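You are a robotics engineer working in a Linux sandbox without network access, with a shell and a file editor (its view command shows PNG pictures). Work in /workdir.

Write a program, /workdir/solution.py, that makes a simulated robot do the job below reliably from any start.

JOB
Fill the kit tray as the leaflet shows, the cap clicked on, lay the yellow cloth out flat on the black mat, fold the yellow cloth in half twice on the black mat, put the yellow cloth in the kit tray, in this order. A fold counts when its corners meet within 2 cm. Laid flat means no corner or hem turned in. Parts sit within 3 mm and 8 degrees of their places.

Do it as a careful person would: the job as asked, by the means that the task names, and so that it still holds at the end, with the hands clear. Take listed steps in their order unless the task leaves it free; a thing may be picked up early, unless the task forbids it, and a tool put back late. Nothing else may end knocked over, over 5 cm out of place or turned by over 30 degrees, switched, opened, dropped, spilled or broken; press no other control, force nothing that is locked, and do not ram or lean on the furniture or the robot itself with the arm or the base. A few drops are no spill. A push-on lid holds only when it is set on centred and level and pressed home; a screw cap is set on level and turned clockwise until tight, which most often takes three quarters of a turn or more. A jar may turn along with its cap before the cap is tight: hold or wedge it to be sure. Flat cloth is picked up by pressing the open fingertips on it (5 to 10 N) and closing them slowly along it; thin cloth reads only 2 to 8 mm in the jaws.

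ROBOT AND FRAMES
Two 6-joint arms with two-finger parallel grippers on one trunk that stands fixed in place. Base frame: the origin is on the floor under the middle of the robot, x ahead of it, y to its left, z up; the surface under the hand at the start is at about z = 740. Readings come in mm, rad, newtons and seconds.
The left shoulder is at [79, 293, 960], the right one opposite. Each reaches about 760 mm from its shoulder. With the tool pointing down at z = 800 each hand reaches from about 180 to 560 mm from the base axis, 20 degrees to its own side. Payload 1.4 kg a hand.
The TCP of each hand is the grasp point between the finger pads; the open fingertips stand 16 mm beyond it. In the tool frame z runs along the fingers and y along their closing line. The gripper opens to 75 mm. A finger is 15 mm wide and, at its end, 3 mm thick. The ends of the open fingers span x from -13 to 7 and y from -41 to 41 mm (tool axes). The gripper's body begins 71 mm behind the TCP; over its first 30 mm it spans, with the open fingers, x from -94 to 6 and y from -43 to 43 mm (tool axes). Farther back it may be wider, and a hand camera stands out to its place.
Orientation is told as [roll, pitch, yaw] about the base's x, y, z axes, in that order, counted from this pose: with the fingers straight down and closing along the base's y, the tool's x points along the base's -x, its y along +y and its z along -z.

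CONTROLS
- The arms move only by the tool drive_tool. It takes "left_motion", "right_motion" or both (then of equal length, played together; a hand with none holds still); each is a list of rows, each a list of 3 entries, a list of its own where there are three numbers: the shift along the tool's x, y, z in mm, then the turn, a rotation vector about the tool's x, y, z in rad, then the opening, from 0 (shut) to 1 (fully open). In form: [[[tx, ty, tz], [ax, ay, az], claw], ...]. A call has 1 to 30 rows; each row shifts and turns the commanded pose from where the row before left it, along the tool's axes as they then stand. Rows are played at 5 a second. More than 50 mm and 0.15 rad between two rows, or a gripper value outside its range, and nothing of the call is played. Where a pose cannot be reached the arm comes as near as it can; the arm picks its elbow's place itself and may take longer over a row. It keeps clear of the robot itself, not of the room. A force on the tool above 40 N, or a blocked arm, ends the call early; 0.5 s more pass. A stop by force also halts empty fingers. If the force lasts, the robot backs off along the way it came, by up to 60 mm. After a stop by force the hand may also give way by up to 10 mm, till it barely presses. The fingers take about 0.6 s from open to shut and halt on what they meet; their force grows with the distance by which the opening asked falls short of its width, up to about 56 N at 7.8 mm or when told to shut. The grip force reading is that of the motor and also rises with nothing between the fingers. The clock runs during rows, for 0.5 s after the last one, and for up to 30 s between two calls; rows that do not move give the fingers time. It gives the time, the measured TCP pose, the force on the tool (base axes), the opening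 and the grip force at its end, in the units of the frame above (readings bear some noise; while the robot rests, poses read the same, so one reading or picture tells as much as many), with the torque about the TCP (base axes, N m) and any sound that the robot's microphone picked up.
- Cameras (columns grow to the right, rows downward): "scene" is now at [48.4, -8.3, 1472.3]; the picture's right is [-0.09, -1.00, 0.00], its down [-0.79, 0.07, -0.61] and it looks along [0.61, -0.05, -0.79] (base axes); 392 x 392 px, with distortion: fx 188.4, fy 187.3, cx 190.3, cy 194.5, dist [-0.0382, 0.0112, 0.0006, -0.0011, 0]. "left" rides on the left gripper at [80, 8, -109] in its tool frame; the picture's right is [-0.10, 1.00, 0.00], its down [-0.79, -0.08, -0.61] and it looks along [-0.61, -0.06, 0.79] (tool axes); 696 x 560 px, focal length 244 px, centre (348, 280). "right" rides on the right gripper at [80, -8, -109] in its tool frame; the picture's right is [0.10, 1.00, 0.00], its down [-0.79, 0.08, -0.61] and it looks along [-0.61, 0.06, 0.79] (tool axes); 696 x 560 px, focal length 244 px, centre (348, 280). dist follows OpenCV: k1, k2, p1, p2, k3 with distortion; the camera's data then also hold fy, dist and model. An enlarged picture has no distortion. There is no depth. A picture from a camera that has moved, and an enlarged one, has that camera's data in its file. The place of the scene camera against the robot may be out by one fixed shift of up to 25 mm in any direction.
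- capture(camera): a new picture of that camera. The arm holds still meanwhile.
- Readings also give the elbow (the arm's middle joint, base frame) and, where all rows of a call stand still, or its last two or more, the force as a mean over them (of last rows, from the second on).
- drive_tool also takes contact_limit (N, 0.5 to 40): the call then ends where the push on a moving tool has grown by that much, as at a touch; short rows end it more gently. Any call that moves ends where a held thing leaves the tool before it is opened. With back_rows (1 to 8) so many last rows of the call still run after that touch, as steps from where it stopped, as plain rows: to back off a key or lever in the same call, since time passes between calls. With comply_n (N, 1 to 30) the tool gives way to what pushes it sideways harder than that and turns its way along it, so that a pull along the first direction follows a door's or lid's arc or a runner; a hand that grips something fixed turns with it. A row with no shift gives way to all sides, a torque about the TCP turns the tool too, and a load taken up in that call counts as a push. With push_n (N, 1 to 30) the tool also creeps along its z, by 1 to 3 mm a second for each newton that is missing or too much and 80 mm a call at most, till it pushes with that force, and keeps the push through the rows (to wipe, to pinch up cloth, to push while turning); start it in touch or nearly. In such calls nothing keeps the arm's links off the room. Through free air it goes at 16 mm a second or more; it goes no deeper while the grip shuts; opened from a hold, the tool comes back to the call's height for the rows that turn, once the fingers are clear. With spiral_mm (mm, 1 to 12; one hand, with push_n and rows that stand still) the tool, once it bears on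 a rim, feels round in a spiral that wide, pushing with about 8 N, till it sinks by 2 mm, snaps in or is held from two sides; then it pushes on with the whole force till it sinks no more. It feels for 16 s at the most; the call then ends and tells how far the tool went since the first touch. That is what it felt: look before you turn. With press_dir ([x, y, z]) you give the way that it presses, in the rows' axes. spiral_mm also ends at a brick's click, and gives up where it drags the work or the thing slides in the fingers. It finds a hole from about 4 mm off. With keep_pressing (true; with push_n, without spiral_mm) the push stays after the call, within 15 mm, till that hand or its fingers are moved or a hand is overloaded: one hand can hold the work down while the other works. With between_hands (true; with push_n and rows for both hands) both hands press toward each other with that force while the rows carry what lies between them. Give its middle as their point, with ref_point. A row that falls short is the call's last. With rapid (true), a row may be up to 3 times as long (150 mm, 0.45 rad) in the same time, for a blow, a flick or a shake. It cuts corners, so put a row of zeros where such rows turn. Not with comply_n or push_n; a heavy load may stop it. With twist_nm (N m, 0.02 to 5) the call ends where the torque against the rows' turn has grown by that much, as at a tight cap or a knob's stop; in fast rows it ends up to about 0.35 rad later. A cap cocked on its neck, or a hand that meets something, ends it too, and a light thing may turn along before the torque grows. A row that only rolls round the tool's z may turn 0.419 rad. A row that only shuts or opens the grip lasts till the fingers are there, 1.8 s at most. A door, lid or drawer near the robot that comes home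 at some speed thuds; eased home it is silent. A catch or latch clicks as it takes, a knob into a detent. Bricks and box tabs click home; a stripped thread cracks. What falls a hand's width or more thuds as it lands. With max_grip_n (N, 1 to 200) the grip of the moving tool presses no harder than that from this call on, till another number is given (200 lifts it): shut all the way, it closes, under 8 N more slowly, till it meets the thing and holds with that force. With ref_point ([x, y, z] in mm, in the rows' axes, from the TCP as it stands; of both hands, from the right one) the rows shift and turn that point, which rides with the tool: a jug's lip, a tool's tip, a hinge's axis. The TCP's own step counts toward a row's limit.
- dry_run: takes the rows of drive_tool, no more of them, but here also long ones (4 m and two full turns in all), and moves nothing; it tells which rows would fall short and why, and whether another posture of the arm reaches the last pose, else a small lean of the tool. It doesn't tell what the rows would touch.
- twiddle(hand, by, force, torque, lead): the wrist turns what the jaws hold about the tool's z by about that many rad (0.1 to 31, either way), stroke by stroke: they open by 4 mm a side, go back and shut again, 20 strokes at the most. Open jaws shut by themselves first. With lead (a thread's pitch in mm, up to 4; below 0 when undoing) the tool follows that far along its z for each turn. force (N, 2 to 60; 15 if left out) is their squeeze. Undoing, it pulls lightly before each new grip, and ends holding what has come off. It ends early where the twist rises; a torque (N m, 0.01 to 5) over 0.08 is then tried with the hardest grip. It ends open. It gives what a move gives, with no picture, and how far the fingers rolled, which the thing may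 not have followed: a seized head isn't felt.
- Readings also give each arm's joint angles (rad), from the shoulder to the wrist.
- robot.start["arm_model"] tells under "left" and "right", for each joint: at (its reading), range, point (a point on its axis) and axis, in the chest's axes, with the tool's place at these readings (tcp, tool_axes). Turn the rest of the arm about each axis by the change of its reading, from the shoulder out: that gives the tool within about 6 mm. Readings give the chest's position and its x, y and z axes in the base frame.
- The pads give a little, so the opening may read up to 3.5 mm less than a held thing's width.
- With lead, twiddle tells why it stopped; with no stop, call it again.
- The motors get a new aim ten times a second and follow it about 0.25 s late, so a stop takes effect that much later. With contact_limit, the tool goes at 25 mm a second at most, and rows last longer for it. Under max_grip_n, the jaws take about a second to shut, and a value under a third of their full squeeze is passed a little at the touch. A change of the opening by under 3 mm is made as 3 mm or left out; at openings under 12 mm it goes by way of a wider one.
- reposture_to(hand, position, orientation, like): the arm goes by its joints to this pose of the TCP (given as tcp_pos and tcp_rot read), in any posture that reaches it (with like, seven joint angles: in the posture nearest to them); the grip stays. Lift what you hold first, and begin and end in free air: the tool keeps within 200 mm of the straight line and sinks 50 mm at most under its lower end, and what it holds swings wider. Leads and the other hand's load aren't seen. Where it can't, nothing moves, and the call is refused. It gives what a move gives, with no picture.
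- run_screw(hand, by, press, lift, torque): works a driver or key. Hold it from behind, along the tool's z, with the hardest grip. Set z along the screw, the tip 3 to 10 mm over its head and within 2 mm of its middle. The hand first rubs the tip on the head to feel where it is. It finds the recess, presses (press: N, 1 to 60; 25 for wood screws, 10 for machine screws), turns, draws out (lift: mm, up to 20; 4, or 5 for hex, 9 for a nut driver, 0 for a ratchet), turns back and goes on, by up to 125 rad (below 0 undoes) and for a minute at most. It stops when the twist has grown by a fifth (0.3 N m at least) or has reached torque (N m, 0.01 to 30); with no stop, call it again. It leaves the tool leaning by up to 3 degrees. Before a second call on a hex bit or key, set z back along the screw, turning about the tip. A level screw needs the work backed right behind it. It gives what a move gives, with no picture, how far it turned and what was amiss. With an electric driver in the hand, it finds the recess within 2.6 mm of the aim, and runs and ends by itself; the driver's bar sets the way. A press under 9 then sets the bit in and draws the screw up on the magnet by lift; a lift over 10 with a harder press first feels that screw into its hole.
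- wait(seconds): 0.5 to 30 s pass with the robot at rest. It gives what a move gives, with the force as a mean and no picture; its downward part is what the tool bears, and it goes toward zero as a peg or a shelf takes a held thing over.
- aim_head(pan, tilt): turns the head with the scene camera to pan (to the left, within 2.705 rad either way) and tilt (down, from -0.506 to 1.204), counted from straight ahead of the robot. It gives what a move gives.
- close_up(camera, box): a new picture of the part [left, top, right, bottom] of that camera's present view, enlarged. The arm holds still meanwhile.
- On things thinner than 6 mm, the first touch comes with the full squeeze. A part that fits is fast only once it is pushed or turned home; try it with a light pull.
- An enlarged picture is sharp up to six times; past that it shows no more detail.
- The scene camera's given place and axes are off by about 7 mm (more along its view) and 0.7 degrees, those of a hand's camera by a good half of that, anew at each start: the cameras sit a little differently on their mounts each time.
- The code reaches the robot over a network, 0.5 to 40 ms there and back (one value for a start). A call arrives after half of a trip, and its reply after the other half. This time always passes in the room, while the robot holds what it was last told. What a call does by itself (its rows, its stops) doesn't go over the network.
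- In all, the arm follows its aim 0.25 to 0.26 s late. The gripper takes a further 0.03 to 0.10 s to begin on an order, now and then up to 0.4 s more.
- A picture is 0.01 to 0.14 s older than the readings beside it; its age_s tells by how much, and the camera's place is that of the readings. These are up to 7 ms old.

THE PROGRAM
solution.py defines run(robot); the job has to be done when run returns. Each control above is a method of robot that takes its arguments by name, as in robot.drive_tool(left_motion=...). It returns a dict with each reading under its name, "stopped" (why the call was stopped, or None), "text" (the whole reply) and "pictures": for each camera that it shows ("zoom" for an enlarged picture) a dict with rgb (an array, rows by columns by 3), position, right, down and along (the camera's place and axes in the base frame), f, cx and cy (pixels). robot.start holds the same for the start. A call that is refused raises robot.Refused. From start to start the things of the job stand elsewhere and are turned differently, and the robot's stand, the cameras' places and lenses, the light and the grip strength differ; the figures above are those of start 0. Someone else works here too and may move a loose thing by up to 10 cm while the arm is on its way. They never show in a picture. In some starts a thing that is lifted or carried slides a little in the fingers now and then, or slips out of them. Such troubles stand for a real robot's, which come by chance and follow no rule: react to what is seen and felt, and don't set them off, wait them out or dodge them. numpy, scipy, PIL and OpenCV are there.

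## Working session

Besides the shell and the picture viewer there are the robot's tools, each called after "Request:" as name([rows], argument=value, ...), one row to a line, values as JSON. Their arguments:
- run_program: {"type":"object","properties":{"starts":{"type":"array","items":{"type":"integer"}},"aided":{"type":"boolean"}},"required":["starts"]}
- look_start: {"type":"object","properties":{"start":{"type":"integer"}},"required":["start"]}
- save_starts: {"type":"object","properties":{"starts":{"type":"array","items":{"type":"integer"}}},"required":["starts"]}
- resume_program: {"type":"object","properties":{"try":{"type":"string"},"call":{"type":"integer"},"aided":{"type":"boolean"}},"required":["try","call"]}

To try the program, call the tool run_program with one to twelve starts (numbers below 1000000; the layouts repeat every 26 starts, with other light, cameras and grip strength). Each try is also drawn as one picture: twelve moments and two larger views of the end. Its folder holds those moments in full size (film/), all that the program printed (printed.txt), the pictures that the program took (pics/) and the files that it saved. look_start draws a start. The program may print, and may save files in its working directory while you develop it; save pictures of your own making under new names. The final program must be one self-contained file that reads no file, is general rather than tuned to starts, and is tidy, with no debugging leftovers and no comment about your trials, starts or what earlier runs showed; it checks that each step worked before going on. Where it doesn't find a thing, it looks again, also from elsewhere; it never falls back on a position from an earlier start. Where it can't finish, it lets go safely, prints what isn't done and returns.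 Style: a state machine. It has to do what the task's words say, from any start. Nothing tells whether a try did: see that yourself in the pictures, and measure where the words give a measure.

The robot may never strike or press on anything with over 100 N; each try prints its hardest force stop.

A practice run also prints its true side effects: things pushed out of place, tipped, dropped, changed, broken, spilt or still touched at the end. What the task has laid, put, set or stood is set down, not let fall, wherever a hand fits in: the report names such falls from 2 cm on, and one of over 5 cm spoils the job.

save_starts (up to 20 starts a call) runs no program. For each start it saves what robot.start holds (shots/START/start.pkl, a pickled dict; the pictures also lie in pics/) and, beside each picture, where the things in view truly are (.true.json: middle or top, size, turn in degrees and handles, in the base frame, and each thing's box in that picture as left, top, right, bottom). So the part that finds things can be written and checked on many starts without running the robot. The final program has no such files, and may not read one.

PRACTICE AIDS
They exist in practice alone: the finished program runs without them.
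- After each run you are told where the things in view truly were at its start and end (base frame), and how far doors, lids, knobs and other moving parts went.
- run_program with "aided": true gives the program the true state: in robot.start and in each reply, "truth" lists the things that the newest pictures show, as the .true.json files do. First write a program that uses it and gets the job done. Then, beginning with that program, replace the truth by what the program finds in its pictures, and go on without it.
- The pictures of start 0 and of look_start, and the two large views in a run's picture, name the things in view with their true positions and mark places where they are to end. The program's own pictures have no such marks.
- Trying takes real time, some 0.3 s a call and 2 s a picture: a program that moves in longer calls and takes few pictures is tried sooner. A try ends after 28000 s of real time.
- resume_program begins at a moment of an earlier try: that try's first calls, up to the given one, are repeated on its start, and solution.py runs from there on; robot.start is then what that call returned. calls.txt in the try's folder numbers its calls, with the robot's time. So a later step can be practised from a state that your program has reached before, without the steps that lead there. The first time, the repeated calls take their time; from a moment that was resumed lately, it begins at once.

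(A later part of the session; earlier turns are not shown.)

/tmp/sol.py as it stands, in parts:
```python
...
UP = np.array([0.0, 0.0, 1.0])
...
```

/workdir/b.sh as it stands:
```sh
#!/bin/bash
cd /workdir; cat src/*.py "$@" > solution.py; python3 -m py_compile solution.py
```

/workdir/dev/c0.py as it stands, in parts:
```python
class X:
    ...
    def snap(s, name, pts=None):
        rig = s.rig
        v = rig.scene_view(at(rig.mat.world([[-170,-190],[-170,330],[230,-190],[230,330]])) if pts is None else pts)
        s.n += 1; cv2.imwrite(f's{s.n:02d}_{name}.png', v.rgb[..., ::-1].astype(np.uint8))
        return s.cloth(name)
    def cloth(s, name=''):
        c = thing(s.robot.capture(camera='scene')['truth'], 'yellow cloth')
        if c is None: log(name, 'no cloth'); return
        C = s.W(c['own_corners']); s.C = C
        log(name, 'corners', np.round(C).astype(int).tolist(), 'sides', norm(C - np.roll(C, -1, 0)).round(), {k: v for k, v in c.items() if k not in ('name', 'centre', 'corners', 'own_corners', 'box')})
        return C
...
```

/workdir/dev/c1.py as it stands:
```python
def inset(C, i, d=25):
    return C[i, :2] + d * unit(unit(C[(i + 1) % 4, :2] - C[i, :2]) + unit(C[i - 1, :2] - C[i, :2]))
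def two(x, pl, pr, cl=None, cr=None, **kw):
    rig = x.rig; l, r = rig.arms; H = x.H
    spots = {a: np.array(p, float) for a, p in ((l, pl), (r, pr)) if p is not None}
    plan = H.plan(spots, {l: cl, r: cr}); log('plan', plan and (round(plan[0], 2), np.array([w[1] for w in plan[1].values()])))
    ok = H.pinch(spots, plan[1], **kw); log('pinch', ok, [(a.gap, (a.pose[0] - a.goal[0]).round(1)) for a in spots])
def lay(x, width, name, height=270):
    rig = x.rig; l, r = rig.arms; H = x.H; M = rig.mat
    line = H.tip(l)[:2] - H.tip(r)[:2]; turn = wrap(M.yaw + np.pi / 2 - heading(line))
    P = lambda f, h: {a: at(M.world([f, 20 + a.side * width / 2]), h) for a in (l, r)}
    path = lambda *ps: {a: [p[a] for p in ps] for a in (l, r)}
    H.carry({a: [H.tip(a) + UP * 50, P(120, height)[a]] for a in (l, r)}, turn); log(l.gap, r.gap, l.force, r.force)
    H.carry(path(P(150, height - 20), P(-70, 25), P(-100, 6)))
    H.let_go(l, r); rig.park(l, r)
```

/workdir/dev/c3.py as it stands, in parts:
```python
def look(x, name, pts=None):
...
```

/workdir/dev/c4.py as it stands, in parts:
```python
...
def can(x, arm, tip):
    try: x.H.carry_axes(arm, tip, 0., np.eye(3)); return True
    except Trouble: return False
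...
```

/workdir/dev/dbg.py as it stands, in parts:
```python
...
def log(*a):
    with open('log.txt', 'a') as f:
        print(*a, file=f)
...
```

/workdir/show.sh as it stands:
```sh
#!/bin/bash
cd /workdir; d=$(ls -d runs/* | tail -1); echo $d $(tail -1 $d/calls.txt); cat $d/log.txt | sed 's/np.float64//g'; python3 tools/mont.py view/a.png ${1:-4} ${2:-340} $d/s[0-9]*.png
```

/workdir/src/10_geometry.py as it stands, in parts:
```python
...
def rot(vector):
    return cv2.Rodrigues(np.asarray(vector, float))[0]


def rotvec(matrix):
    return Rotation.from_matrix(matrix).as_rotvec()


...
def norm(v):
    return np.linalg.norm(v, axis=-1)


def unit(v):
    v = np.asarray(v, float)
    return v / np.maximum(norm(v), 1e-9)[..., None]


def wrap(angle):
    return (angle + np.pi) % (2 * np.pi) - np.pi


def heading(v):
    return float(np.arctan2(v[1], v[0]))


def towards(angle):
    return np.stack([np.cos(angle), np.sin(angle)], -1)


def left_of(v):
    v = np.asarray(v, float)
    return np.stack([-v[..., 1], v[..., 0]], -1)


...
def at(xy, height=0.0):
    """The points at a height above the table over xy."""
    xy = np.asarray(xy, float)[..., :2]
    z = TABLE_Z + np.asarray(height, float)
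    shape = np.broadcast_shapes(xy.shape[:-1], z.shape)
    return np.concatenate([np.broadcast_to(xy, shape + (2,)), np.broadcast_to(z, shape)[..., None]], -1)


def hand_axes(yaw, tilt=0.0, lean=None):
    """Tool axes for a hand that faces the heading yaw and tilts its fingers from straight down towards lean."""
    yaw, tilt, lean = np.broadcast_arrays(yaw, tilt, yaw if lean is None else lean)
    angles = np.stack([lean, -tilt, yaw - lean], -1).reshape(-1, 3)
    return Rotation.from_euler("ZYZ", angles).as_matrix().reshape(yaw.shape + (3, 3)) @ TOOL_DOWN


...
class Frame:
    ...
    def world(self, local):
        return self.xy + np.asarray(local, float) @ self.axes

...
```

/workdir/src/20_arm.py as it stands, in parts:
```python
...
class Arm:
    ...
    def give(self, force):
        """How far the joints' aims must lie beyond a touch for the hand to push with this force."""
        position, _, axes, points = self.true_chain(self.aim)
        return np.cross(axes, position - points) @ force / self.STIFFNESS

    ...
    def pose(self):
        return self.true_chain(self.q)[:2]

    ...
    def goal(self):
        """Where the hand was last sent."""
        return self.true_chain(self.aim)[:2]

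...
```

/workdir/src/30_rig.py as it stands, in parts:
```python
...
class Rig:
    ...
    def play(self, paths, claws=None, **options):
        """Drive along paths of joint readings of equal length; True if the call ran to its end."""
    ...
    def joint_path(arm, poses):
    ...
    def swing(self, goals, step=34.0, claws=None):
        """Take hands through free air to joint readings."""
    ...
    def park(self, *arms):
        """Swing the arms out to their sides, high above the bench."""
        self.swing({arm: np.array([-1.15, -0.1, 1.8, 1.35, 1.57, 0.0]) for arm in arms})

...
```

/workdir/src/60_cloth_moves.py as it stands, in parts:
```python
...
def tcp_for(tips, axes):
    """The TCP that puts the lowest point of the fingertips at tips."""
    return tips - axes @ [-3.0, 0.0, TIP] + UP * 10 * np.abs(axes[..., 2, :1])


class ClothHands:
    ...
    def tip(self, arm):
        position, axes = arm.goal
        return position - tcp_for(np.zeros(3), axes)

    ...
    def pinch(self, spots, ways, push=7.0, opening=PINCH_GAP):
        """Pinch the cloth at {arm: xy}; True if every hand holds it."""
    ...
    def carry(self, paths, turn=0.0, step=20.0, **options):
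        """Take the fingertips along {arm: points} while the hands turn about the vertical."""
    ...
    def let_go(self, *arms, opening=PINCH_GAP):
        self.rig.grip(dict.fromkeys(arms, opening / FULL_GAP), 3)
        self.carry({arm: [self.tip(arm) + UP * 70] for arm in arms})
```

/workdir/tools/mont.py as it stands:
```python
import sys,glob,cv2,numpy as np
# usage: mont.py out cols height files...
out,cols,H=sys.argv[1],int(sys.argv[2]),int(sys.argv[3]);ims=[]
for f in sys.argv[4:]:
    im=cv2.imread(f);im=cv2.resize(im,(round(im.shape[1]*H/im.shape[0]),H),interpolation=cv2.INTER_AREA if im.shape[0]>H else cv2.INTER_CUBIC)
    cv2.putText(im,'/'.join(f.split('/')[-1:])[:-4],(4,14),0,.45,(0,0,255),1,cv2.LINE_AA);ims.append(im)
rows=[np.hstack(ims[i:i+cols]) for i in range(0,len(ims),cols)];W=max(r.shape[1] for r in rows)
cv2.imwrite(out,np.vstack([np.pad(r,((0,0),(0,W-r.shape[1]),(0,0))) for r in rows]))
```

View /workdir/view/a.png

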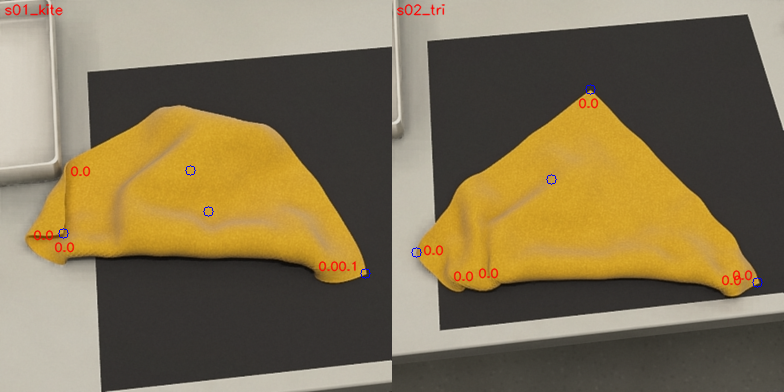

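View /workdir/runs/030_start14/film.png

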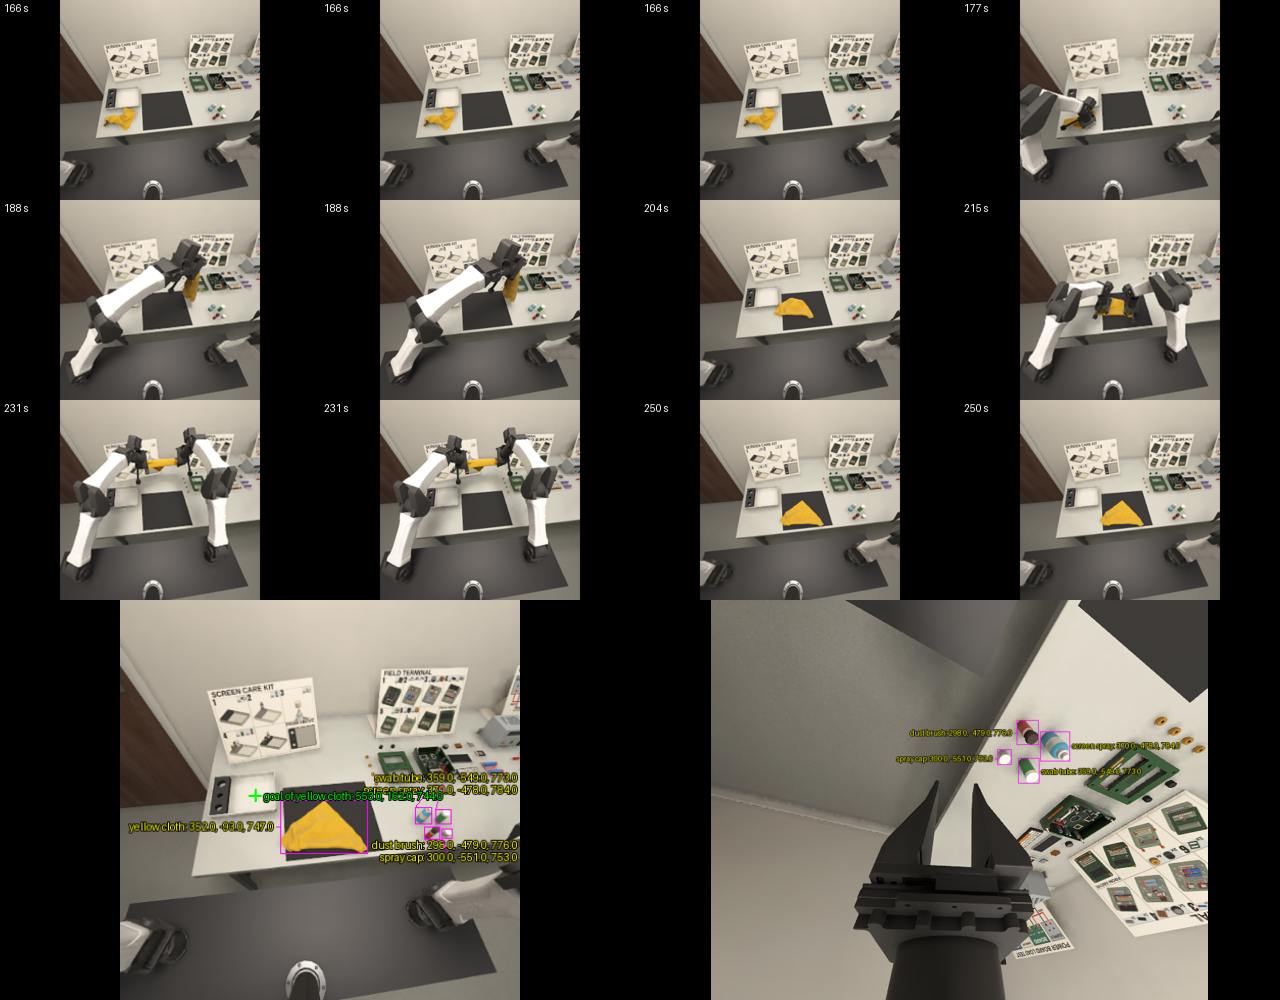

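```bash
cd /workdir; cat > dev/c5.py <<'E'
def tp(x, spots, closings=None, opening=50, push=8):
    plan = x.H.plan(spots, closings); log('plan', plan and (round(plan[0], 2), np.array([w[1] for w in plan[1].values()])))
    ok = x.H.pinch(spots, plan[1], push, opening); log('pinch', ok, [(a.gap, (a.pose[0] - a.goal[0]).round(1)) for a in spots]); return ok
def cin(C, i, d=30):
    return C[i, :2] + d * unit(C[:, :2].mean(0) - C[i, :2])
def lay2(x, width, shift=0, height=300, opening=50, snap=False):
    rig = x.rig; l, r = rig.arms; H = x.H; M = rig.mat
    line = H.tip(l)[:2] - H.tip(r)[:2]; turn = wrap(M.yaw + np.pi / 2 - heading(line))
    P = lambda f, h: {a: at(M.world([f, shift + a.side * width / 2]), h) for a in (l, r)}
    path = lambda *ps: {a: [p[a] for p in ps] for a in (l, r)}
    start = next(f for f in range(210, -100, -10) if all(can(x, a, p) for a, p in P(f, height).items()))
    end = next(f for f in range(-115, 0, 5) if all(can(x, a, p) for a, p in P(f, 5).items()))
    H.carry({a: [H.tip(a) + UP * 50, P(min(start, 60), height)[a], P(start, height)[a]] for a in (l, r)}, turn); log('  up', start, end, l.gap, r.gap, [(a.pose[0] - a.goal[0]).round(1) for a in (l, r)]); x.cloth('  hang')
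    if snap: x.snap('hang', np.vstack([at(M.world([start, -200]), 0), at(M.world([start, 200]), 400)]))
    H.carry(path(P(start - 15, 250), P(end + 50, 30), P(end, 5)))
    H.let_go(l, r, opening=opening); rig.park(l, r)
E
cat > dev/c2.py <<'E'
@guard
def run(robot):
    x = X(robot, '/workdir/runs/009_start14/state.pkl'); rig = x.rig; l, r = rig.arms; H = x.H; M = rig.mat
    C = x.cloth(); e = unit(C[2, :2] - C[1, :2]); n = left_of(e)
    a, b = unit(n - e), unit(n + e)
    tp(x, {l: C[2, :2] + a * 28, r: C[1, :2] + b * 28}, {l: a, r: b})
    lay2(x, 195, 0, 300, snap=True)
    o, cs, C = look(x, 'sq')
    log(x.robot.n)
E
cat > bd.sh <<'E'
#!/bin/bash
cd /workdir; ./b.sh dev/dbg.py dev/c0.py dev/c1.py dev/c3.py dev/c4.py dev/c5.py dev/c2.py
E
chmod +x bd.sh; ./bd.sh
```

```text
(no output)
```

Request:
resume_program(try="runs/030_start14", call=147, aided=true)

```text
start 14: the program ran to its end; ended at 295 s after 23 calls; force stops 0; side effects: none; picture: runs/031_start14/film.png
truly, at the start (base frame, mm): screen spray middle [640.0, -219.0, 784.0], turned -47.0 degrees; dust brush middle [585.0, -173.0, 776.0], turned 101.0 degrees; swab tube middle [591.0, -88.0, 773.0], turned 122.0 degrees; spray cap middle [489.0, -113.0, 753.0], turned 57.0 degrees; yellow cloth middle [362.0, 198.0, 759.0], its own corners [[320.0, 298.0, 741.0], [368.0, 220.0, 741.0], [449.0, 172.0, 757.0], [278.0, 156.0, 741.0]], 30% lying open; black mat top [422.0, -135.0, 740.0], turned -90.0 degrees; kit tray top [545.0, 154.0, 744.0], turned -90.0 degrees; kit tray middle [545.0, 185.0, 755.0], turned -90.0 degrees; thumb nut middle [555.0, -355.0, 745.0], turned -90.0 degrees; thumb nut middle [607.0, -355.0, 745.0], turned -90.0 degrees; face plate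 middle [635.0, -470.0, 755.0], turned -90.0 degrees; panel rest middle [635.0, -470.0, 746.0], turned -90.0 degrees
truly, at the end (base frame, mm): screen spray middle [370.0, -478.0, 784.0], turned -85.0 degrees; dust brush middle [298.0, -479.0, 776.0], turned 49.0 degrees; swab tube middle [359.0, -549.0, 773.0], turned 61.0 degrees; spray cap middle [300.0, -551.0, 753.0], turned -3.0 degrees; yellow cloth middle [369.0, -107.0, 743.0], its own corners [[478.0, -233.0, 741.0], [319.0, -223.0, 755.0], [333.0, 1.0, 742.0], [470.0, 15.0, 751.0]], 75% lying open; black mat top [422.0, -135.0, 740.0], turned -90.0 degrees; kit tray top [553.0, 162.0, 744.0], turned -89.0 degrees
```

```bash
cd /workdir; ./show.sh 3 392
```

```text
runs/031_start14 170 294.9 s capture
 corners [[397, -50, 741], [276, -222, 741], [494, -101, 742], [337, 81, 742]] sides [210. 249. 240. 144.] {'top_z': 762.0, 'lies_open': 0.6}
plan ((1.0), array([-1.52, -0.31]))
pinch True [(2.0, array([-6.6, -4.9,  5.3])), (3.1, array([4.6, 7.7, 1.9]))]
  up 210 -115 1.9 3.0 [array([-2. , -1.5, -1.7]), array([-0.5,  0.2, -3.4])]
  hang corners [[730, -142, 914], [634, -204, 1045], [639, -18, 1040], [616, -11, 843]] sides [174. 186. 198. 188.] {'top_z': 1076.0, 'lies_open': 0.21}
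hang corners [[725, -136, 913], [635, -204, 1045], [639, -18, 1040], [605, -15, 844]] sides [174. 186. 199. 184.] {'top_z': 1077.0, 'lies_open': 0.21}
sq corners [[476, -210, 741], [317, -200, 755], [331, 24, 742], [468, 38, 751]] sides [160. 225. 138. 248.] {'top_z': 775.0, 'lies_open': 0.75}
  area 48311
23
```

View /workdir/view/a.png

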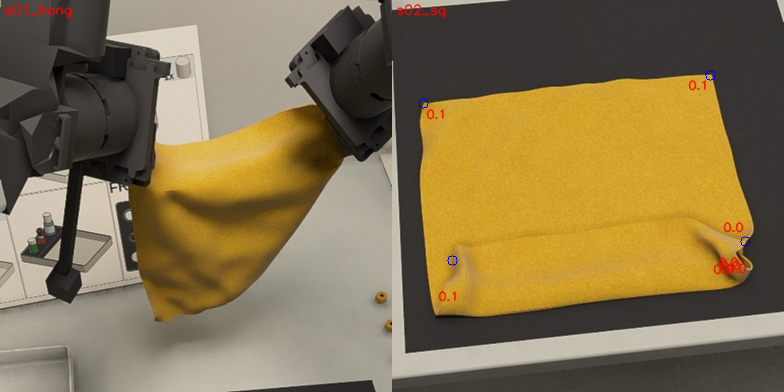

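```bash
cd /workdir; cat runs/029_start14/log.txt | cut -c1-150; python3 tools/mont.py view/a.png 3 330 runs/029_start14/s0[1-6]*.png
```

```text
 corners [[318, 321, 741], [366, 243, 741], [447, 195, 757], [276, 179, 741]] sides [ 92.  96. 172. 148.] {'top_z': 803.0, 'lies_open': 0.3}
0 30 5 gap 2.1 2.1 corner [276. 179. 741.] [290. 180. 758.]
0 30 9 gap 2.2 2.2 corner [270. 169. 741.] [284. 174. 759.]
0 45 5 gap 2.4 2.4 corner [271. 173. 741.] [289. 179. 760.]
0 45 9 gap 2.3 2.3 corner [276. 177. 741.] [299. 183. 761.]
0 60 5 gap 2.3 2.3 corner [280. 174. 741.] [306. 187. 760.]
0 60 9 gap 3.2 3.2 corner [271. 178. 741.] [297. 189. 761.]
45 30 5 gap 1.9 1.8 corner [272. 178. 741.] [271. 184. 756.]
45 30 9 gap 2.3 2.3 corner [256. 166. 751.] [268. 164. 763.]
45 45 5 gap 2.8 2.8 corner [269. 162. 745.] [277. 168. 766.]
45 45 9 gap 2.5 2.5 corner [277. 186. 741.] [289. 199. 779.]
45 60 5 gap 3.7 3.7 corner [282. 189. 749.] [305. 213. 794.]
45 60 9 gap 3.6 3.6 corner [298. 210. 741.] [329. 231. 741.]
90 30 5 gap 1.8 1.8 corner [318. 236. 741.] [314. 232. 741.]
90 30 9 gap 1.6 1.6 corner [288. 182. 741.] [289. 180. 741.]
90 45 5 gap 2.3 2.3 corner [286. 185. 741.] [281. 180. 775.]
90 45 9 gap 2.3 2.3 corner [290. 187. 744.] [282. 192. 750.]
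90 60 5 gap 2.4 2.4 corner [284. 190. 747.] [283. 189. 750.]
90 60 9 gap 3.0 3.0 corner [284. 190. 745.] [283. 194. 749.]
```

```bash
cd /workdir; cat >> dev/c5.py <<'E'
def edge_pinch(x, C, i, j, opening=36, mode=.5, edge=7, push=8):
    """i: left hand's corner. mode 0: closing across the edge, .5 bisector, 1 along"""
    rig = x.rig; l, r = rig.arms; e = unit(C[i, :2] - C[j, :2]); n = left_of(e); n = n * np.sign(n @ (C[:, :2].mean(0) - C[i, :2]))
    spots, cl = {}, {}
    for a, k, s in ((l, i, -1), (r, j, 1)):
        d = n * np.cos(mode * np.pi / 2) + s * e * np.sin(mode * np.pi / 2)
        spots[a] = C[k, :2] + (n + s * e) * edge + d * opening / 2; cl[a] = d
    ok = tp(x, spots, cl, opening, push)
    log('  closing off', [round(float(np.degrees(np.arcsin(towards(x.H.yaw[a]) @ cl[a])))) for a in (l, r)])
    return ok, n, norm(spots[l] - spots[r]) - opening * np.sin(mode * np.pi / 2)
def lay3(x, width, sense, shift=0, height=300, opening=36, stop=110):
    rig = x.rig; l, r = rig.arms; H = x.H; M = rig.mat
    line = H.tip(l)[:2] - H.tip(r)[:2]; turn = wrap(M.yaw + np.pi / 2 - heading(line))
    P = lambda f, h: {a: at(M.world([f * sense, shift + a.side * width / 2]), h) for a in (l, r)}
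    path = lambda *ps: {a: [p[a] for p in ps] for a in (l, r)}
    start = next(f for f in range(-220, 100, 10) if all(can(x, a, p) for h in (height, height - 60) for a, p in P(f, h).items()))
    H.carry({a: [H.tip(a) + UP * 50, P(0, height)[a], P(start, height)[a]] for a in (l, r)}, turn); log('  up', start, l.gap, r.gap, [(a.pose[0] - a.goal[0]).round(1) for a in (l, r)]); x.cloth('  hang')
    H.carry(path(P(start + 10, 245), P(stop - 50, 35), P(stop, 5))); x.cloth('  laid')
    H.let_go(l, r, opening=opening); rig.park(l, r)
E
cat > dev/c2.py <<'E'
@guard
def run(robot):
    x = X(robot, '/workdir/runs/009_start14/state.pkl'); rig = x.rig; l, r = rig.arms; H = x.H; M = rig.mat
    C = x.cloth()
    ok, n, span = edge_pinch(x, C, 3, 0); log(span)
    lay3(x, span, 1)
    o, cs, C = look(x, 'sq')
    log(x.robot.n)
E
./bd.sh
```

```text
(no output)
```

Request:
resume_program(try="runs/031_start14", call=170, aided=true)

```text
start 14: the program ran to its end; ended at 340 s after 26 calls; force stops 0; side effects: none; picture: runs/032_start14/film.png
truly, at the start (base frame, mm): screen spray middle [640.0, -219.0, 784.0], turned -47.0 degrees; dust brush middle [585.0, -173.0, 776.0], turned 101.0 degrees; swab tube middle [591.0, -88.0, 773.0], turned 122.0 degrees; spray cap middle [489.0, -113.0, 753.0], turned 57.0 degrees; yellow cloth middle [362.0, 198.0, 759.0], its own corners [[320.0, 298.0, 741.0], [368.0, 220.0, 741.0], [449.0, 172.0, 757.0], [278.0, 156.0, 741.0]], 30% lying open; black mat top [422.0, -135.0, 740.0], turned -90.0 degrees; kit tray top [545.0, 154.0, 744.0], turned -90.0 degrees; kit tray middle [545.0, 185.0, 755.0], turned -90.0 degrees; thumb nut middle [555.0, -355.0, 745.0], turned -90.0 degrees; thumb nut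 middle [607.0, -355.0, 745.0], turned -90.0 degrees; face plate middle [635.0, -470.0, 755.0], turned -90.0 degrees; panel rest middle [635.0, -470.0, 746.0], turned -90.0 degrees
truly, at the end (base frame, mm): screen spray middle [370.0, -478.0, 784.0], turned -85.0 degrees; dust brush middle [298.0, -479.0, 776.0], turned 49.0 degrees; swab tube middle [359.0, -549.0, 773.0], turned 61.0 degrees; spray cap middle [300.0, -551.0, 753.0], turned -3.0 degrees; yellow cloth middle [397.0, -60.0, 746.0], its own corners [[344.0, -85.0, 741.0], [252.0, -79.0, 767.0], [330.0, -29.0, 742.0], [544.0, -49.0, 741.0]], 57% lying open; black mat top [422.0, -135.0, 740.0], turned -90.0 degrees; kit tray top [553.0, 162.0, 744.0], turned -89.0 degrees
```

```bash
cd /workdir; ./show.sh 3 392
```

```text
runs/032_start14 196 340.3 s capture
 corners [[476, -210, 741], [317, -200, 755], [331, 24, 742], [468, 38, 751]] sides [160. 225. 138. 248.] {'top_z': 775.0, 'lies_open': 0.75}
plan ((0.23), array([-0.78,  0.72]))
pinch False [(2.2, array([-0.5,  1.1,  4.2])), (0.0, array([-1. , -0.2,  1.7]))]
  closing off [1, -6]
183.21731046290174
  up -220 2.2 0.0 [array([-0.6,  2.7, -1.1]), array([-0.3, -0.4,  1.9])]
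  hang corners [[226, -19, 846], [142, -36, 783], [162, 13, 842], [213, -14, 1027]] sides [106.  79. 194. 182.] {'top_z': 1052.0, 'lies_open': 0.18}
  laid corners [[342, -62, 741], [252, -55, 768], [328, -6, 742], [538, -24, 741]] sides [ 94.  94. 211. 200.] {'top_z': 768.0, 'lies_open': 0.56}
sq corners [[342, -62, 741], [250, -56, 767], [328, -6, 742], [542, -26, 741]] sides [ 96.  96. 215. 203.] {'top_z': 767.0, 'lies_open': 0.57}
  area 37377
26
```

View /workdir/view/a.png

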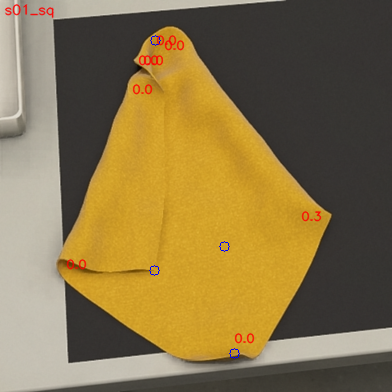

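```bash
cd /workdir; cat >> dev/c5.py <<'E'
def trial(x, a, p, R, opening, push, rows=8):
    rig = x.rig
    pose = lambda h: (tcp_for(at(p, h), R), R)
    rig.swing({a: rig.joint_path(a, [pose(30)])[0]}, claws={a: opening / 75})
    rig.line(a, pose(16), pose(2), step=7); z0 = a.pose[0][2] - a.goal[0][2]
    touch = a.aim; pressed = a.aim + a.give(-UP * push)
    rig.play({a: np.linspace(touch, pressed, 4)[1:]}); P1 = a.pose; f1 = a.force[2]
    rig.play({a: [pressed] * rows}, {a: np.linspace(opening, 0, rows + 1)[1:] / 75}); P2 = a.pose; g = a.gap
    rig.play({a: [pressed] * 6 + [touch]}, {a: np.r_[np.linspace(0, opening, 7)[1:], opening] / 75})
    rig.line(a, pose(25))
    t = pose(0)
    return g, 'z0 %.1f f %.0f' % (z0, f1), 'pressed', ((P1[0] - t[0]) @ R).round(1), 'roll %.1f' % np.degrees(rotvec(R.T @ P1[1])[0]), 'closed', ((P2[0] - t[0]) @ R).round(1), 'roll %.1f' % np.degrees(rotvec(R.T @ P2[1])[0])
E
cat > dev/c2.py <<'E'
@guard
def run(robot):
    x = X(robot, '/workdir/runs/009_start14/state.pkl'); rig = x.rig; l, r = rig.arms; H = x.H; M = rig.mat
    C = x.cloth(); g = np.random.default_rng(0)
    for a in (r, l):
        for opening, push, roll in itertools.product((30, 50, 70), (6, 14), (-2.5, 0, 2.5)):
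            p = np.array([420, -90]) + g.uniform(-1, 1, 2) * [15, 50]
            R = hand_axes(heading(p - a.base) + g.uniform(-.8, .8), .25 * (a is l)) @ rot([np.radians(roll), 0, 0])
            try: log(a.name, opening, push, roll, *trial(x, a, p, R, opening, push))
            except Trouble as e: log(e)
        rig.park(a); look(x, a.name)
E
./bd.sh
```

```text
(no output)
```

Request:
resume_program(try="runs/031_start14", call=170, aided=true)

```text
start 14: the program ran to its end; ended at 774 s after 195 calls; force stops 0; side effects: none; picture: runs/033_start14/film.png
truly, at the start (base frame, mm): screen spray middle [640.0, -219.0, 784.0], turned -47.0 degrees; dust brush middle [585.0, -173.0, 776.0], turned 101.0 degrees; swab tube middle [591.0, -88.0, 773.0], turned 122.0 degrees; spray cap middle [489.0, -113.0, 753.0], turned 57.0 degrees; yellow cloth middle [362.0, 198.0, 759.0], its own corners [[320.0, 298.0, 741.0], [368.0, 220.0, 741.0], [449.0, 172.0, 757.0], [278.0, 156.0, 741.0]], 30% lying open; black mat top [422.0, -135.0, 740.0], turned -90.0 degrees; kit tray top [545.0, 154.0, 744.0], turned -90.0 degrees; kit tray middle [545.0, 185.0, 755.0], turned -90.0 degrees; thumb nut middle [555.0, -355.0, 745.0], turned -90.0 degrees; thumb nut middle [607.0, -355.0, 745.0], turned -90.0 degrees; face plate middle [635.0, -470.0, 755.0], turned -90.0 degrees; panel rest middle [635.0, -470.0, 746.0], turned -90.0 degrees
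truly, at the end (base frame, mm): screen spray middle [370.0, -478.0, 784.0], turned -85.0 degrees; dust brush middle [298.0, -479.0, 776.0], turned 49.0 degrees; swab tube middle [359.0, -549.0, 773.0], turned 61.0 degrees; spray cap middle [300.0, -551.0, 753.0], turned -3.0 degrees; yellow cloth middle [420.0, -107.0, 748.0], its own corners [[525.0, -217.0, 741.0], [368.0, -192.0, 743.0], [407.0, 2.0, 741.0], [507.0, -43.0, 751.0]], 51% lying open; black mat top [422.0, -135.0, 740.0], turned -90.0 degrees; kit tray top [553.0, 162.0, 744.0], turned -89.0 degrees
```

```bash
cd /workdir; ./show.sh 3 392
```

```text
runs/033_start14 365 773.9 s capture
 corners [[476, -210, 741], [317, -200, 755], [331, 24, 742], [468, 38, 751]] sides [160. 225. 138. 248.] {'top_z': 775.0, 'lies_open': 0.75}
right 30 6 -2.5 0.0 z0 0.8 f 8 pressed [ 1.6  0.3 -2.1] roll 0.1 closed [ 2.7 -1.7 -1.5] roll 0.6
right 30 6 0 0.0 z0 0.3 f 8 pressed [ 1.3 -0.4 -1.4] roll -0.1 closed [ 0.8 -0.2 -1.4] roll -0.2
right 30 6 2.5 0.0 z0 0.7 f 8 pressed [-0.2  0.6 -1.9] roll -0.1 closed [ 0.3  2.2 -1.6] roll -0.6
right 30 14 -2.5 0.0 z0 0.4 f 15 pressed [ 1.3 -1.  -0.7] roll 0.5 closed [ 2.7 -6.2 -0.3] roll 1.1
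right 30 14 0 0.0 z0 -0.0 f 17 pressed [ 1.7  1.2 -0.3] roll -0.4 closed [ 2.8  1.4 -0.4] roll -0.6
right 30 14 2.5 0.0 z0 0.6 f 17 pressed [ 0.8  2.8 -1. ] roll -0.3 closed [ 2.   6.9 -0.6] roll -1.4
right 50 6 -2.5 2.0 z0 1.1 f 9 pressed [ 1.1 -0.5 -2.3] roll 0.4 closed [ 2.7 -4.9 -1.6] roll 1.5
right 50 6 0 1.9 z0 0.1 f 8 pressed [ 0.1  0.3 -1.3] roll -0.0 closed [ 0.7  0.1 -1.3] roll 0.1
right 50 6 2.5 1.9 z0 0.9 f 9 pressed [-0.7  0.6 -2.3] roll -0.3 closed [ 0.7  2.1 -1.7] roll -0.6
right 50 14 -2.5 6.5 z0 1.2 f 15 pressed [ 0.1  0.7 -1.2] roll 0.3 closed [ 0.8 -3.7 -0.6] roll 1.2
right 50 14 0 5.5 z0 0.3 f 14 pressed [ 1.2 -0.3 -0.3] roll 0.2 closed [ 2.2  0.2 -0.6] roll -0.2
right 50 14 2.5 1.9 z0 1.1 f 15 pressed [ 0.4  0.1 -1.2] roll 0.0 closed [ 1.5  6.4 -0.6] roll -1.4
right 70 6 -2.5 2.6 z0 2.1 f 8 pressed [-1.2 -0.8 -2.7] roll 0.4 closed [-1.7 -1.8 -1.7] roll 0.8
right 70 6 0 2.4 z0 0.2 f 8 pressed [ 0.3  0.5 -1.5] roll 0.1 closed [ 1.3  0.9 -1.7] roll -0.1
right 70 6 2.5 2.0 z0 1.5 f 8 pressed [-0.5 -0.3 -3.1] roll -0.0 closed [ 0.3  2.1 -1.4] roll -0.8
right 70 14 -2.5 2.6 z0 1.4 f 15 pressed [-0.7  0.4 -1.5] roll 0.3 closed [ 0.9 -5.7 -0.6] roll 1.6
right 70 14 0 7.5 z0 0.9 f 15 pressed [-0.7  2.3 -0.6] roll -0.5 closed [ 2.1  6.4 -0.6] roll -1.6
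right 70 14 2.5 17.8 z0 2.6 f 15 pressed [ 0.6  0.6 -2.2] roll -0.6 closed [ 3.8  3.9 -4.4] roll -1.7
right corners [[521, -193, 741], [357, -206, 743], [403, 7, 743], [503, -22, 751]] sides [165. 218. 104. 172.] {'top_z': 772.0, 'lies_open': 0.58}
  area 37703
the left hand cannot reach [ 411. -120.  787.]
the left hand cannot reach [ 429. -110.  787.]
the left hand cannot reach [ 417. -113.  787.]
the left hand cannot reach [ 416. -107.  787.]
left 30 14 0 2.2 z0 1.9 f 15 pressed [ 1.  -3.7 -1.3] roll 0.3 closed [ 0.7 -2.6 -1.2] roll 0.1
left 30 14 2.5 1.8 z0 2.6 f 14 pressed [ 1.2 -0.1 -1.4] roll -0.2 closed [ 1.4  2.3 -0.4] roll -1.0
left 50 6 -2.5 2.3 z0 1.8 f 8 pressed [-0.4 -1.7 -2.4] roll 0.6 closed [-0.6 -5.  -1.9] roll 1.4
left 50 6 0 2.6 z0 1.8 f 7 pressed [-0.4 -0.  -1.8] roll -0.1 closed [-0.6 -1.1 -1.6] roll 0.2
the left hand cannot reach [427. -91. 787.]
left 50 14 -2.5 7.3 z0 2.2 f 15 pressed [ 1.6 -1.7 -1. ] roll 0.5 closed [ 0.7 -5.9 -0.4] roll 1.4
left 50 14 0 8.2 z0 1.0 f 16 pressed [ 1.6 -0.9 -0.3] roll 0.1 closed [ 1.5  1.3 -0.5] roll -0.2
the left hand cannot reach [ 427. -125.  787.]
left 70 6 -2.5 2.4 z0 2.7 f 9 pressed [ 0.6 -1.8 -3.7] roll 0.8 closed [ 1.  -7.9 -2.9] roll 2.2
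left 70 6 0 3.0 z0 2.6 f 7 pressed [-3.   0.8 -2.6] roll -0.3 closed [-1.2  4.6 -2.8] roll -1.3
left 70 6 2.5 5.0 z0 2.5 f 11 pressed [ 0.6  1.  -3.4] roll -0.6 closed [ 0.3  1.  -2.5] roll -0.6
left 70 14 -2.5 8.2 z0 3.6 f 16 pressed [-0.7 -0.2 -1.7] roll 0.7 closed [ 0.1 -7.1 -0.6] roll 1.8
left 70 14 0 4.0 z0 1.6 f 16 pressed [ 1.  -0.7 -0.6] roll 0.4 closed [ 0.6 -4.4 -0.6] roll 1.5
left 70 14 2.5 3.5 z0 2.8 f 16 pressed [ 1.5  2.2 -0.8] roll -1.3 closed [ 3.4  8.8 -0.8] roll -2.1
left corners [[523, -194, 741], [366, -169, 743], [405, 25, 741], [505, -20, 751]] sides [159. 198. 110. 175.] {'top_z': 776.0, 'lies_open': 0.51}
  area 33228
```

```bash
cd /workdir; cat >> dev/c5.py <<'E'
def smooth_release(x, outs, opening=50, push=4):
    rig = x.rig; H = x.H; paths = {}; claws = {}
    for a, out in outs.items():
        R = a.goal[1]; p = H.tip(a)[:2]; y = unit(R[:2, 1]); y = y * np.sign(y @ out)
        qs = rig.joint_path(a, [(tcp_for(at(p + y * s, 2), R), R) for s in np.r_[0, 0, np.linspace(0, opening / 2, 7)]])
        paths[a] = [q + a.give(-UP * push) * k for q, k in zip(qs, [.5] + [1] * 8)] + [qs[-1]]; claws[a] = np.r_[0, 0, np.linspace(0, opening, 7), opening] / 75
    rig.play(paths, claws)
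    H.carry({a: [H.tip(a) + UP * 70] for a in outs})
def lay3(x, width, sense, shift=0, height=300, opening=50, stop=75):
    rig = x.rig; l, r = rig.arms; H = x.H; M = rig.mat
    line = H.tip(l)[:2] - H.tip(r)[:2]; turn = wrap(M.yaw + np.pi / 2 - heading(line))
    P = lambda f, h: {a: at(M.world([f * sense, shift + a.side * width / 2]), h) for a in (l, r)}
    path = lambda *ps: {a: [p[a] for p in ps] for a in (l, r)}
    start = next(f for f in range(-220, 100, 10) if all(can(x, a, p) for h in (height, height - 80) for a, p in P(f, h).items()))
    H.carry({a: [H.tip(a) + UP * 50, P(0, height)[a], P(start, height)[a]] for a in (l, r)}, turn); log('  up', start, l.gap, r.gap, [(a.pose[0] - a.goal[0]).round(1) for a in (l, r)]); x.cloth('  hang')
    H.carry(path(P(start + 10, 220), P(stop - 50, 35), P(stop, 5))); x.cloth('  laid')
    smooth_release(x, {a: M.axes[0] * sense + M.axes[1] * a.side for a in (l, r)}, opening); rig.park(l, r)
E
cat > dev/c2.py <<'E'
@guard
def run(robot):
    x = X(robot, '/workdir/runs/009_start14/state.pkl'); rig = x.rig; l, r = rig.arms; H = x.H; M = rig.mat
    C = x.cloth()
    ok, n, span = edge_pinch(x, C, 3, 0, 50, edge=8, push=6); log(span)
    lay3(x, span, 1)
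    o, cs, C = look(x, 'sq')
    log(x.robot.n)
E
./bd.sh
```

```text
(no output)
```

Request:
resume_program(try="runs/031_start14", call=170, aided=true)

```text
start 14: the program ran to its end; ended at 329 s after 22 calls; force stops 0; side effects: care cloth on the floor; picture: runs/034_start14/film.png
truly, at the start (base frame, mm): screen spray middle [640.0, -219.0, 784.0], turned -47.0 degrees; dust brush middle [585.0, -173.0, 776.0], turned 101.0 degrees; swab tube middle [591.0, -88.0, 773.0], turned 122.0 degrees; spray cap middle [489.0, -113.0, 753.0], turned 57.0 degrees; yellow cloth middle [362.0, 198.0, 759.0], its own corners [[320.0, 298.0, 741.0], [368.0, 220.0, 741.0], [449.0, 172.0, 757.0], [278.0, 156.0, 741.0]], 30% lying open; black mat top [422.0, -135.0, 740.0], turned -90.0 degrees; kit tray top [545.0, 154.0, 744.0], turned -90.0 degrees; kit tray middle [545.0, 185.0, 755.0], turned -90.0 degrees; thumb nut middle [555.0, -355.0, 745.0], turned -90.0 degrees; thumb nut middle [607.0, -355.0, 745.0], turned -90.0 degrees; face plate middle [635.0, -470.0, 755.0], turned -90.0 degrees; panel rest middle [635.0, -470.0, 746.0], turned -90.0 degrees
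truly, at the end (base frame, mm): screen spray middle [370.0, -478.0, 784.0], turned -85.0 degrees; dust brush middle [298.0, -479.0, 776.0], turned 49.0 degrees; swab tube middle [359.0, -549.0, 773.0], turned 61.0 degrees; spray cap middle [300.0, -551.0, 753.0], turned -3.0 degrees; yellow cloth middle [307.0, -129.0, 14.0], its own corners [[182.0, -194.0, 1.0], [225.0, -126.0, 27.0], [420.0, -190.0, 25.0], [416.0, -172.0, 3.0]], 36% lying open; black mat top [422.0, -135.0, 740.0], turned -90.0 degrees; kit tray top [553.0, 162.0, 744.0], turned -89.0 degrees
```

```bash
cd /workdir; ./show.sh 3 392
```

```text
runs/034_start14 190 328.8 s close_up
 corners [[476, -210, 741], [317, -200, 755], [331, 24, 742], [468, 38, 751]] sides [160. 225. 138. 248.] {'top_z': 775.0, 'lies_open': 0.75}
plan ((0.29), array([-0.8 ,  0.59]))
pinch True [(2.5, array([ 1.3, -0.4,  2.9])), (1.6, array([-0.6,  0.3,  2.5]))]
  closing off [2, -13]
161.41832058967842
  up -220 2.5 0.7 [array([ 0.6,  1.2, -1.2]), array([-0.6, -1.1,  0.6])]
  hang corners [[220, -183, 1056], [176, -166, 837], [113, 14, 867], [212, -23, 1026]] sides [224. 193. 191. 163.] {'top_z': 1061.0, 'lies_open': 0.18}
  laid corners [[226, -180, 1007], [176, -155, 788], [114, 16, 857], [213, -24, 984]] sides [226. 195. 166. 158.] {'top_z': 1015.0, 'lies_open': 0.21}
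CRASH Traceback (most recent call last):
  File "solution.py", line 1064, in run
    try: fn(robot)
         ~~^^^^^^^
  File "solution.py", line 1289, in run
    o, cs, C = look(x, 'sq')
               ~~~~^^^^^^^^^
  File "solution.py", line 1112, in look
    v = rig.scene_view(np.vstack([at(o + d) for d in box_corners([12, 12])])); o = cloth_outline(v); cs = find_corners(o); C = x.cloth(name)
                                     ~~^~~
TypeError: unsupported operand type(s) for +: 'NoneType' and 'float'
[ WARN:0@0.008] global loadsave.cpp:275 findDecoder imread_('runs/034_start14/s[0-9]*.png'): can't open/read file: check file path/integrity
Traceback (most recent call last):
  File "/workdir/tools/mont.py", line 5, in <module>
    im=cv2.imread(f);im=cv2.resize(im,(round(im.shape[1]*H/im.shape[0]),H),interpolation=cv2.INTER_AREA if im.shape[0]>H else cv2.INTER_CUBIC)
                                             ^^^^^^^^
AttributeError: 'NoneType' object has no attribute 'shape'
```

View /workdir/view/a.png

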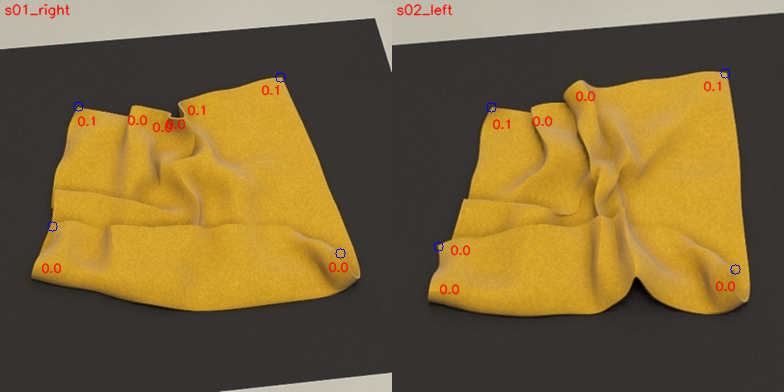

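```bash
cd /workdir; cut -c1-420 runs/034_start14/spy.txt | sed -n 6,18p; python3 tools/mont.py view/a.png 4 300 $(ls runs/034_start14/film/* | sed -n 5,12p)
```

```text
6 304.1 drive_tool {'left_motion': 3, 'right_motion': 3}  left joints allow a turn about the tool's z of: [2.094, -2.094] | right joints allow a turn about the tool's z of: [2.443, -0.698] [[434.0, -14.1, 771.9], 50.5, [1.2, -0.8, 1.0], [450.0, -206.0, 771.0], 50.0, [1.2, -1.6, 2.7]]
7 304.8 drive_tool {'left_motion': 1}  left joints allow a turn about the tool's z of: [2.094, -2.094] [[434.4, -13.4, 770.9], 50.5, [-8.3, 7.2, 1.1]]
8 306.0 drive_tool {'left_motion': 3, 'right_motion': 3}  left joints allow a turn about the tool's z of: [2.094, -2.094] | right joints allow a turn about the tool's z of: [2.443, -0.698] [[435.3, -13.5, 759.5], 50.5, [-3.4, 2.3, 2.5], [450.0, -206.5, 757.5], 50.0, [1.7, 0.3, 0.9]]
9 307.1 drive_tool {'left_motion': 3, 'right_motion': 3}  left joints allow a turn about the tool's z of: [2.094, -2.094] | right joints allow a turn about the tool's z of: [2.443, -0.873] [[435.2, -13.5, 758.2], 50.4, [-3.9, 3.4, 7.1], [449.5, -206.6, 756.2], 50.0, [-0.9, 0.4, 7.0]]
10 309.7 drive_tool {'left_motion': 8, 'right_motion': 8}  left joints allow a turn about the tool's z of: [2.094, -2.094] | right joints allow a turn about the tool's z of: [2.443, -0.873] [[437.3, -12.4, 758.2], 2.5, [-5.0, 3.3, 7.2], [449.1, -206.8, 756.4], 1.6, [-0.2, -0.1, 7.6]]
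11 310.6 drive_tool {'left_motion': 2, 'right_motion': 2}  left joints allow a turn about the tool's z of: [2.094, -2.094] | right joints allow a turn about the tool's z of: [2.443, -0.524] [[437.8, -13.4, 761.0], 2.5, [-3.7, 2.4, -1.0], [449.4, -207.5, 759.5], 1.6, [-2.7, -0.6, -0.2]]
12 317.2 drive_tool {'left_motion': 30, 'right_motion': 30}  left joints allow a turn about the tool's z of: [2.269, -1.92] | right joints allow a turn about the tool's z of: [2.443, -1.745] [[297.0, -49.6, 1058.1], 2.5, [-2.7, 3.9, -4.7], [301.9, -216.3, 1056.9], 0.7, [3.0, 0.3, 2.5]]
13 319.2 drive_tool {'left_motion': 7, 'right_motion': 7}  left joints allow a turn about the tool's z of: [2.618, -1.571] | right joints allow a turn about the tool's z of: [2.618, -2.269] [[195.1, -47.2, 1058.3], 2.5, [2.0, -0.8, 1.0], [199.1, -220.4, 1056.7], 0.7, [1.4, -0.8, 3.0]]
14 None capture {'camera': 'scene'}   []
15 320.7 drive_tool {'left_motion': 28, 'right_motion': 28} stopped in row 5 (left hand): the arm was blocked (arm near the other arm); the commanded pose is now the measured one left joints allow a turn about the tool's z of: [2.443, -1.571] | right joints allow a turn about the tool's z of: [2.443, -0.175] | stops so far: 1 | stopped in row 5 (left hand): the arm was blocked (arm near the other arm); the commanded 
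16 None capture {'camera': 'scene'}   []
17 321.7 drive_tool {'left_motion': 10, 'right_motion': 10}  right hand out of reach, approached as far as the arm can: row 2 (row 2: the arm would meet the robot's body; short by 3.0 mm and 0.0 rad) | left joints allow a turn about the tool's z of: [2.618, -1.571] | right joints allow a turn about the tool's z of: [0.0, -0.175] | stops so far: 1 [[196.8, -51.3, 928.9], 2.5, [1.1, -1.4, 2.1], [203.1, -218.2, 925.9], 
18 322.6 drive_tool {'left_motion': 5, 'right_motion': 5}  left hand out of reach, approached as far as the arm can: row 2 (row 2: the arm would meet the other arm; short by 12.0 mm and 0.035 rad) | right hand out of reach, approached as far as the arm can: row 2 (row 2: the arm would meet the other arm; short by 11.0 mm and 0.07 rad) | left joints allow a turn about the tool's z of: [0.0, -1.571] | right joints allo
```

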